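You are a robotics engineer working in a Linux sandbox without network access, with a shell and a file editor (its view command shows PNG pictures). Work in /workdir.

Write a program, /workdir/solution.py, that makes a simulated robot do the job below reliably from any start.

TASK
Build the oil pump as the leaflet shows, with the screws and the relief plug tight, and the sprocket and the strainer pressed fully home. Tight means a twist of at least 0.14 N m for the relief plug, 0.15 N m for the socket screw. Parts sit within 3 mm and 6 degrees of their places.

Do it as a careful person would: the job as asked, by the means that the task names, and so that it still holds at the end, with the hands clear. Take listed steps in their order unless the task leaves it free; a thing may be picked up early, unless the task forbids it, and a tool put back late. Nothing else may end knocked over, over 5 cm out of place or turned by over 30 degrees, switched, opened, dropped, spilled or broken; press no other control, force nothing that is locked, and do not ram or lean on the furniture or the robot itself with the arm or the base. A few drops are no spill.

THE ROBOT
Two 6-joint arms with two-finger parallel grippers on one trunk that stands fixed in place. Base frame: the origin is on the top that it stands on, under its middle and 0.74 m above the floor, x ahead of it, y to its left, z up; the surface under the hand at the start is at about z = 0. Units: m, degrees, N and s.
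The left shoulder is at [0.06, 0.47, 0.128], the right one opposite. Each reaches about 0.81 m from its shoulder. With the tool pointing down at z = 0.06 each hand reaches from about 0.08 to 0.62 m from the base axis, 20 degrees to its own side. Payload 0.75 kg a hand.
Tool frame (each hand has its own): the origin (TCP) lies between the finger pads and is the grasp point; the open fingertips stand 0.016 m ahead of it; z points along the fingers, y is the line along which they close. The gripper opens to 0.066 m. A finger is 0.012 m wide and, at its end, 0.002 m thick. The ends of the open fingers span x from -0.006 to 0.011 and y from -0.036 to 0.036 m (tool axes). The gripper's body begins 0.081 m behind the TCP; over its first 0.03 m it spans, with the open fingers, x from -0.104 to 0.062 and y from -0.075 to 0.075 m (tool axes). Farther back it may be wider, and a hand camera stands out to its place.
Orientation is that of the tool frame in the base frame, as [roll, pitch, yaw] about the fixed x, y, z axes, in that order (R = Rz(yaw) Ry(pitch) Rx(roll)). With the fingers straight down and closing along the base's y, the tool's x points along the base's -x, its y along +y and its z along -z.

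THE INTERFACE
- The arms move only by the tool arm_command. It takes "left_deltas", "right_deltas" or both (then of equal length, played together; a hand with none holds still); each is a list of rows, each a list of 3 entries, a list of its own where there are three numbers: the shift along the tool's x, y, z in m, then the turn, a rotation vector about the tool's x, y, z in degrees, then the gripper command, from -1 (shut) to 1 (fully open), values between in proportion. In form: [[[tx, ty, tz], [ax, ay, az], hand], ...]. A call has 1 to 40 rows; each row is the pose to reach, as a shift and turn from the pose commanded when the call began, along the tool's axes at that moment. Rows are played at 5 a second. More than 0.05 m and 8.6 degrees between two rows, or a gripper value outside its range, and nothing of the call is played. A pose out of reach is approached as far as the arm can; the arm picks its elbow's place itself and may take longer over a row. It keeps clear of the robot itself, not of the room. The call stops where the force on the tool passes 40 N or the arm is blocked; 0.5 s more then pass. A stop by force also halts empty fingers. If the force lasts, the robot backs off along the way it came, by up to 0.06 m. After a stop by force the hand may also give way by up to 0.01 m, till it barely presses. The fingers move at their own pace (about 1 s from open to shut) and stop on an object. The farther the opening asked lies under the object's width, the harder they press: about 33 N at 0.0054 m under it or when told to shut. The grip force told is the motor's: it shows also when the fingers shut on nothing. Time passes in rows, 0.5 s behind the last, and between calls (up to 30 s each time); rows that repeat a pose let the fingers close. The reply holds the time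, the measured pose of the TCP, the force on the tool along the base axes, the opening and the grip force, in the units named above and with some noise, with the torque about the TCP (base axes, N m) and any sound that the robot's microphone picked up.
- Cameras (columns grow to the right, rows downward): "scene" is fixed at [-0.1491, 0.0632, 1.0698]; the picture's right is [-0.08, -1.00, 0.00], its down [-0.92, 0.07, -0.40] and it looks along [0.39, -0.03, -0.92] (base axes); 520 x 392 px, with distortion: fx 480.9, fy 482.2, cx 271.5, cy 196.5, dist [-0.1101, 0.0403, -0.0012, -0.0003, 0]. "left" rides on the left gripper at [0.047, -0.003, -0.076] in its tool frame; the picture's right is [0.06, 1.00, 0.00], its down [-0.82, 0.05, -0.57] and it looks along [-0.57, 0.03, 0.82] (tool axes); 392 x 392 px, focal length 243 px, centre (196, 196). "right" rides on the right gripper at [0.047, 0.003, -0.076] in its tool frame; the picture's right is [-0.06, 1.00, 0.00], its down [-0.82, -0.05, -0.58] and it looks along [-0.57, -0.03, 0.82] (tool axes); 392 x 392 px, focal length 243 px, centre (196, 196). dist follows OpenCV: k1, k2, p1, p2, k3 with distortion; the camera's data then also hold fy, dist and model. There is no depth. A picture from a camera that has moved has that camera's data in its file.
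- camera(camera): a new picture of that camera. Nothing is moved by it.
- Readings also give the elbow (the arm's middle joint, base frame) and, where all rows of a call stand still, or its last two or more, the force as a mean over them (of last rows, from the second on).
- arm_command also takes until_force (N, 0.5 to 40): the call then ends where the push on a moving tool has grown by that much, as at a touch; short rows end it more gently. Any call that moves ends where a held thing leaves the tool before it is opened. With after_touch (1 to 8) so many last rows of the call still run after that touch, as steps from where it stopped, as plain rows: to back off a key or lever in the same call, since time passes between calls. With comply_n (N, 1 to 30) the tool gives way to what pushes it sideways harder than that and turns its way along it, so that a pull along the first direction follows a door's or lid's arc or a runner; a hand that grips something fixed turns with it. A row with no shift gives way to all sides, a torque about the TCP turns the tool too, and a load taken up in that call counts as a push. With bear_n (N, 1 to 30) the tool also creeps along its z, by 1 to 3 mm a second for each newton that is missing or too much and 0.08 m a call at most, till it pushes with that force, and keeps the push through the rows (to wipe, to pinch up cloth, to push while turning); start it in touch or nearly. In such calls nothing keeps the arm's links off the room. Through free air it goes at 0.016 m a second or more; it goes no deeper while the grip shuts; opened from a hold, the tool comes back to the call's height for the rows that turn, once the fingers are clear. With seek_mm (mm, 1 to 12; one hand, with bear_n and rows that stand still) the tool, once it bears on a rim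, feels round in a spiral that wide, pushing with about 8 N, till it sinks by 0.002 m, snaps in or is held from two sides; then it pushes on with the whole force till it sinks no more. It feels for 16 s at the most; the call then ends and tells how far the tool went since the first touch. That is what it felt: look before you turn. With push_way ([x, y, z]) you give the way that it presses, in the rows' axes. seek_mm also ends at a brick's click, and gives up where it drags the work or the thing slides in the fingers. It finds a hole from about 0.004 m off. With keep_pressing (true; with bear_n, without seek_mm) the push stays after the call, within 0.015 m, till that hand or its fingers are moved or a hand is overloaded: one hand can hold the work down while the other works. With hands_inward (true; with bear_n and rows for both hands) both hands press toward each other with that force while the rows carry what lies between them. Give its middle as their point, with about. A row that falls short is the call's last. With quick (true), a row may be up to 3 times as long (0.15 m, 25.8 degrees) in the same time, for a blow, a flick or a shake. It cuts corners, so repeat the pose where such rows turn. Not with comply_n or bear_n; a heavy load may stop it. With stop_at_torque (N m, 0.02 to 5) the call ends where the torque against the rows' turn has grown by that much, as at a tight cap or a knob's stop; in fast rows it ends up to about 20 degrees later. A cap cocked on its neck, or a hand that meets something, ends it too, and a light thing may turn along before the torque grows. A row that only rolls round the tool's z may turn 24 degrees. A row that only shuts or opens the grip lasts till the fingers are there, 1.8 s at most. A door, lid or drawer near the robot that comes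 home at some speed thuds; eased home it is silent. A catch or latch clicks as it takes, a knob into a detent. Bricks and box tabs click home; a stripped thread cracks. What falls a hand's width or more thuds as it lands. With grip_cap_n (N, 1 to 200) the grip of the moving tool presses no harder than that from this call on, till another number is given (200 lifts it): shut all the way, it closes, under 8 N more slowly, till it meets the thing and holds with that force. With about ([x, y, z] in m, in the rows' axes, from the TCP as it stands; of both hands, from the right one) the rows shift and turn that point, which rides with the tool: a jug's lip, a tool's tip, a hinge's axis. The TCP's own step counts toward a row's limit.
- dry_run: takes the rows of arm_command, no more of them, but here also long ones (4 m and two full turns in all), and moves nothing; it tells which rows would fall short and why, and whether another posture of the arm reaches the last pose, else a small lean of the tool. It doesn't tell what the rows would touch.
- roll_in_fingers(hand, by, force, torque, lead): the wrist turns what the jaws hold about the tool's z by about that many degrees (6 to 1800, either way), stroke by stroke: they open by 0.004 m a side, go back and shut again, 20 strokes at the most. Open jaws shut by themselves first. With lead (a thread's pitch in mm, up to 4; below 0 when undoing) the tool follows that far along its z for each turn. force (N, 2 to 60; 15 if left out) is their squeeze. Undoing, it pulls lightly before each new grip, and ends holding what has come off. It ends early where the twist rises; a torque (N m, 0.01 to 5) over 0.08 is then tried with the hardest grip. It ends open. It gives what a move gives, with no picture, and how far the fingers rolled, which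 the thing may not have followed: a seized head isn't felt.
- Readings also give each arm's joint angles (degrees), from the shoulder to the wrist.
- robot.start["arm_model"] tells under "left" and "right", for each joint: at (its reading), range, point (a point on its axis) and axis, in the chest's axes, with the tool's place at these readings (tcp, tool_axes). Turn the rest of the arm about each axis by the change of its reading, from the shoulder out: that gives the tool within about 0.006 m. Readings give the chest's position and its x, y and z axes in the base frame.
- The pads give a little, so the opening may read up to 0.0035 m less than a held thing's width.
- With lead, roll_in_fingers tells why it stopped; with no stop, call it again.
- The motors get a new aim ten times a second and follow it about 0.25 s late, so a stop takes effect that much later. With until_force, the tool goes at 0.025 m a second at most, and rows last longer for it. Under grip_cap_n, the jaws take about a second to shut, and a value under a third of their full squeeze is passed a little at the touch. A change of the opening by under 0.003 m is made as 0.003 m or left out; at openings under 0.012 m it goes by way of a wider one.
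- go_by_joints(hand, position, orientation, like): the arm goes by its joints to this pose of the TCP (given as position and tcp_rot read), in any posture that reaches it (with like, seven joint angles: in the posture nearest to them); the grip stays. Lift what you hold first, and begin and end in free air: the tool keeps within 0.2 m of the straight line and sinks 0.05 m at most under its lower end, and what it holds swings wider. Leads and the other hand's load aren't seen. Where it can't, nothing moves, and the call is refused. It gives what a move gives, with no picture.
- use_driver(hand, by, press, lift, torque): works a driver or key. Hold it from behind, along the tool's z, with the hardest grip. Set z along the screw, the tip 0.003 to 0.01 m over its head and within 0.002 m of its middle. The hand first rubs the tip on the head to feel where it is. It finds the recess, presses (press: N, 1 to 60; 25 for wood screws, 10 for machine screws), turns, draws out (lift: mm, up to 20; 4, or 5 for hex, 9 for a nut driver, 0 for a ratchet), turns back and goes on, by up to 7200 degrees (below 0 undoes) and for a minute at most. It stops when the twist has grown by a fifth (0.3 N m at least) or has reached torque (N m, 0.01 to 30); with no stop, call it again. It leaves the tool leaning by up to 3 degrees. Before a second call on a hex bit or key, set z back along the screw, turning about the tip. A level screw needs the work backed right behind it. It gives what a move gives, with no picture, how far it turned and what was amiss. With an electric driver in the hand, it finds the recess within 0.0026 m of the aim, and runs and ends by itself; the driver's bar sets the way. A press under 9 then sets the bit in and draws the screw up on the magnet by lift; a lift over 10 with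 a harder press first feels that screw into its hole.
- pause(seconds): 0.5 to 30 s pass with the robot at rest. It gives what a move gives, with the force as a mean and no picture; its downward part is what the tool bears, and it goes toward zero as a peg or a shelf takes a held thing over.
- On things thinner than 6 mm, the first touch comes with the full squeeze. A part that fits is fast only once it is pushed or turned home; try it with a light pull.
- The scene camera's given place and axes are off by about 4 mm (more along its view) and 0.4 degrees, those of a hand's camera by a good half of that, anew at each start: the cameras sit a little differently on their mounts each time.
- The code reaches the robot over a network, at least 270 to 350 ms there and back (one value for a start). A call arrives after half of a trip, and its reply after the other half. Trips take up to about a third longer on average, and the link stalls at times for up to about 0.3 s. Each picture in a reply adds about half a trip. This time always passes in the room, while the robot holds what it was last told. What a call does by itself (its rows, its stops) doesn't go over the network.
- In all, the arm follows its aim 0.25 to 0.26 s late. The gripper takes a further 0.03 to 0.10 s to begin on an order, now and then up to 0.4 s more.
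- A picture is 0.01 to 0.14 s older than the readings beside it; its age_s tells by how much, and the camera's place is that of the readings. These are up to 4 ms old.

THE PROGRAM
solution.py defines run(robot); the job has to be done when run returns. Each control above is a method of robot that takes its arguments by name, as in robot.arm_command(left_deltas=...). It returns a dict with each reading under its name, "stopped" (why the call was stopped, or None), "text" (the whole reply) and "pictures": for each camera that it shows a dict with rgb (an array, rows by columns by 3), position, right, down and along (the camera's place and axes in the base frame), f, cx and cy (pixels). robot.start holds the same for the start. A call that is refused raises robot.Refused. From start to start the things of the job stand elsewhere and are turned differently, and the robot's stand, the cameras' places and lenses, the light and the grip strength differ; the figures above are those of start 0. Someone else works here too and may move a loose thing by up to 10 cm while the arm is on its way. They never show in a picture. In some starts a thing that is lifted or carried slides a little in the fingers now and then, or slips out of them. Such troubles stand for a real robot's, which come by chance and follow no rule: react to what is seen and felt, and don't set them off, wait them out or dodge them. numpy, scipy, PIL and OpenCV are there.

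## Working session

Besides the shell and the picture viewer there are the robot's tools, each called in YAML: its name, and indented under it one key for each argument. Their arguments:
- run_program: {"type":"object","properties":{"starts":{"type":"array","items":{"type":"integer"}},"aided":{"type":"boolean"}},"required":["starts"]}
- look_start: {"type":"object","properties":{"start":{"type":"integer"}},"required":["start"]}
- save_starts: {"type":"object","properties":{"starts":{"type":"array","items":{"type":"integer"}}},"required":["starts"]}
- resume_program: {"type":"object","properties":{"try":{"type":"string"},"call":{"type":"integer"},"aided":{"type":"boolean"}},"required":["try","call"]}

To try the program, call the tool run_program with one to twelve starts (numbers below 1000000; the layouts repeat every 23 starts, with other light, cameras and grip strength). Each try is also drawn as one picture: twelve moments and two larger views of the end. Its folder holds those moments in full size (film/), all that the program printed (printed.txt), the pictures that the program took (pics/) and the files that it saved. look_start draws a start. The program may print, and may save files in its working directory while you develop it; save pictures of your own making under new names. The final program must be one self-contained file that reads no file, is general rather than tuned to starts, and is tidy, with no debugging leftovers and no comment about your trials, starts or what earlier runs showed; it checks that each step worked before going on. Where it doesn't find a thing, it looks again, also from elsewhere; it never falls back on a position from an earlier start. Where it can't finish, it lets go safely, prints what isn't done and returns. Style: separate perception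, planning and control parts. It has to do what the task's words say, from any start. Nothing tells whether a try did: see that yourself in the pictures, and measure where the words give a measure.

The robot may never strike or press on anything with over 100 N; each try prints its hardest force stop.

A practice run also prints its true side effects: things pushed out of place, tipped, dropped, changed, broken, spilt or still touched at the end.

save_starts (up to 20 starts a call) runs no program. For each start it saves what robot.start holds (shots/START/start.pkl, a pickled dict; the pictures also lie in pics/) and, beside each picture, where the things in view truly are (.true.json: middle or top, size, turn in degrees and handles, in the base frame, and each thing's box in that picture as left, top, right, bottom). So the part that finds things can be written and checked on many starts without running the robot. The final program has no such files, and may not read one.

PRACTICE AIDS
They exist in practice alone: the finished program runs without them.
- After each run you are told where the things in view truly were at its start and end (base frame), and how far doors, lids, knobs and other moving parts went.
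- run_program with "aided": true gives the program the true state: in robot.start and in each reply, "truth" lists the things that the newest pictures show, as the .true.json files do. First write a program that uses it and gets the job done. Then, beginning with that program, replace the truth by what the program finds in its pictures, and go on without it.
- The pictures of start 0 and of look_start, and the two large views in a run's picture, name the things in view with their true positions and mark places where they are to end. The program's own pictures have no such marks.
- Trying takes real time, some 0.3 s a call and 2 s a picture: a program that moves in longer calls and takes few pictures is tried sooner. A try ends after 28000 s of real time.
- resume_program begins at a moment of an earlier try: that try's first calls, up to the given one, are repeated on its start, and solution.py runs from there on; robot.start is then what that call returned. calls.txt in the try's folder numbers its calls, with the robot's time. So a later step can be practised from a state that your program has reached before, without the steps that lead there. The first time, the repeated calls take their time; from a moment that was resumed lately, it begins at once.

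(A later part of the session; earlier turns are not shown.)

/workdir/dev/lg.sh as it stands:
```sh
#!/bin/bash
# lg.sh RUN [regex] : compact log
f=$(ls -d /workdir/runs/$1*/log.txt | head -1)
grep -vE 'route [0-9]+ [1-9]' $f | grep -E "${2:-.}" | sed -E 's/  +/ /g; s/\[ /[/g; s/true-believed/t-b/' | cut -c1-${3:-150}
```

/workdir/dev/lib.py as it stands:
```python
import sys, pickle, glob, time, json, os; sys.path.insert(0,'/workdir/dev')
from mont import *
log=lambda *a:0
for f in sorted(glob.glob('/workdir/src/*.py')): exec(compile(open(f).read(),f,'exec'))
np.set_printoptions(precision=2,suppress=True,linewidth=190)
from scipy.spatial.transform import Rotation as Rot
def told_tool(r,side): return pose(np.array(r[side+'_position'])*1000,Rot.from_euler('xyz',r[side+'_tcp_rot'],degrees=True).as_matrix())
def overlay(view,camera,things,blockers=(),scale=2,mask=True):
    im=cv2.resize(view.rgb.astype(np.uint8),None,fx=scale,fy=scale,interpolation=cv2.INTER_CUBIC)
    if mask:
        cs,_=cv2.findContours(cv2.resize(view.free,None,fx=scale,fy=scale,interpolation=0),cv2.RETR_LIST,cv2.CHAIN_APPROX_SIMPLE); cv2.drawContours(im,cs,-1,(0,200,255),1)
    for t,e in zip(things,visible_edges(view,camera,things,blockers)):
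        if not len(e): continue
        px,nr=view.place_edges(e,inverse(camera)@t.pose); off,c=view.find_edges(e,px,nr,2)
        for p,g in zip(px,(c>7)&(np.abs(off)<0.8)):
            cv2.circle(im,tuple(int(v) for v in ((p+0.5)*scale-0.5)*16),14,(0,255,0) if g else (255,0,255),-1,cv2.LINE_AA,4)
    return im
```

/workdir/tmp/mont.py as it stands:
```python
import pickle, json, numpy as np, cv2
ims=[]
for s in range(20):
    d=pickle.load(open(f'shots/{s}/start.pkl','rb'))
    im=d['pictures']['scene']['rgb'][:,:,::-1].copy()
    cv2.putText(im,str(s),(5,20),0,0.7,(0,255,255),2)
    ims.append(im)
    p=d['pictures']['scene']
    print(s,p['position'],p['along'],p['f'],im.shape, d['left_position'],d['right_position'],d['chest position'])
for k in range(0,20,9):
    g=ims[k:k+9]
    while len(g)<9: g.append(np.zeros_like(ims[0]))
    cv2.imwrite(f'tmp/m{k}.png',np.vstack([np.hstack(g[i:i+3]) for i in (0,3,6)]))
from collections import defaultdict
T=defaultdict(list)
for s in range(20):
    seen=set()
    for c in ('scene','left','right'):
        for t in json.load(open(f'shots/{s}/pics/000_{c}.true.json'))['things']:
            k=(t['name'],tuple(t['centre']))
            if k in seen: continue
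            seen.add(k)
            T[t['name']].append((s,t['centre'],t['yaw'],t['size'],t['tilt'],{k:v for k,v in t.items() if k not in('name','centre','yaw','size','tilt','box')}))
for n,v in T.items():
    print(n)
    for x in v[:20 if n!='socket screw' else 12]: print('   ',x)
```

```bash
cd /workdir && python - <<'E'
exec(open('dev/lib.py').read())
for f in sorted(glob.glob('runs/03[2-7]*/rec.pkl')):
    st,L=pickle.load(open(f,'rb')); R=[(i,k,r) for i,(n,k,r) in enumerate(L) if isinstance(r,dict) and 'left_position' in r]
    g=None
    for (i0,k0,a),(i1,k1,b) in zip(R,R[1:]):
        if a['left_opening']>0.015 and 0.009<b['left_opening']<0.0135: g=b
        if 0.009<a['left_opening']<0.0135 and b['left_opening']<0.003 and g:
            A,B,G=told_tool(a,'left'),told_tool(b,'left'),told_tool(g,'left')
            print(f[5:15],i1,'rows',len(k1.get('left_deltas',[])),'since grip',(B[:3,:3].T@(A[:3,3]-G[:3,3])).round(1),'jump',(B[:3,:3].T@(B[:3,3]-A[:3,3])).round(1),'turned',round(a['left_joint angles'][6]-g['left_joint angles'][6]),round(b['left_joint angles'][6]-g['left_joint angles'][6]),'tq',a['left_torque'][2])
E
dev/lg.sh 037_start0 'wound|TWIST' 130 | tail -14
```

```text
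032_start8 78 rows 2 since grip [ 2.7 -1.  -0.2] jump [ 6.3  2.3 -0.6] turned -48 -56 tq 0.15
032_start8 104 rows 3 since grip [ 1.1 -0.6 -0.5] jump [8.1 1.1 0.2] turned -176 -214 tq 0.0
033_start8 26 rows 2 since grip [ 4.1 -0.  -0.3] jump [ 5.   2.8 -0.8] turned -53 -58 tq 0.12
037_start0 142 rows 2 since grip [  73.1 -239.4  -17. ] jump [-0.2  0.  -1. ] turned 69 69 tq -0.02
037_start0 185 rows 2 since grip [-231.5 -144.9  -14.8] jump [ 0.5 -1.2 -0.2] turned 4 3 tq -0.01
037_start0 753 rows 2 since grip [ 3.1 -0.4  0.3] jump [5.5 1.9 0.2] turned -220 -226 tq 0.16
037_start4 504 rows 2 since grip [ 4.6  0.3 -0.2] jump [ 4.7 -1.7 -1.2] turned -289 -294 tq 0.18
037_start4 535 rows 2 since grip [-0.7 13.  -3.2] jump [ 1.1 -5.3  0.3] turned 0 0 tq 0.09
037_start4 545 rows 2 since grip [ 0.3 12.7 -3.5] jump [ 1.4 -4.9 -0.2] turned 0 0 tq 0.05
037_start4 604 rows 2 since grip [4.  0.9 0.4] jump [ 5.3 -1.2  0.5] turned -212 -213 tq -0.08
037_start4 707 rows 16 since grip [0. 0. 0.] jump [ 8.2 -3.6 -2. ] turned 0 -319 tq 0.0
 314 618 wound [0. 0.28 0.26] open 23.0
 317 623 TWIST relief plug 0.27
 516 1044 wound [0. 0.27 0.23] open 12.2
 519 1049 TWIST screw 1 0.25
 585 1186 wound [0. 0.15 0.21 0.23 0.21 0.2 0.09 0.16 0.02 0.07 0.1 0.12 0.16 0.17 0.11 0.15 0.18 0.19] open 11.8
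 588 1192 TWIST screw 2 0.22
 657 1336 wound [0. 0.02 0. 0.01 0.08 0.12 0.15 0.13 0.13 0.12 0.07 0.19 0.15 0.17 0.22 0.05 0.13 0.2 ] open 11.2
 683 1372 wound [0. 0. 0.02 0.02 0.05 0. 0.04 0. 0.08 0.07 0.02 0.06 0.04 0.04 0.09 0.13 0.13 0.11] open 12.2
 701 1396 wound [0. 0.2 0.17 0.23 0.19 0.08 0.02 0.11 -0.06 -0. 0.14 0.19 0.29] open 10.6
 704 1400 TWIST screw 3 0.24
 755 1515 wound [0. 0.17 0.22 0.21 0.16] open 0.0
 758 1520 TWIST screw 4 0.22
```

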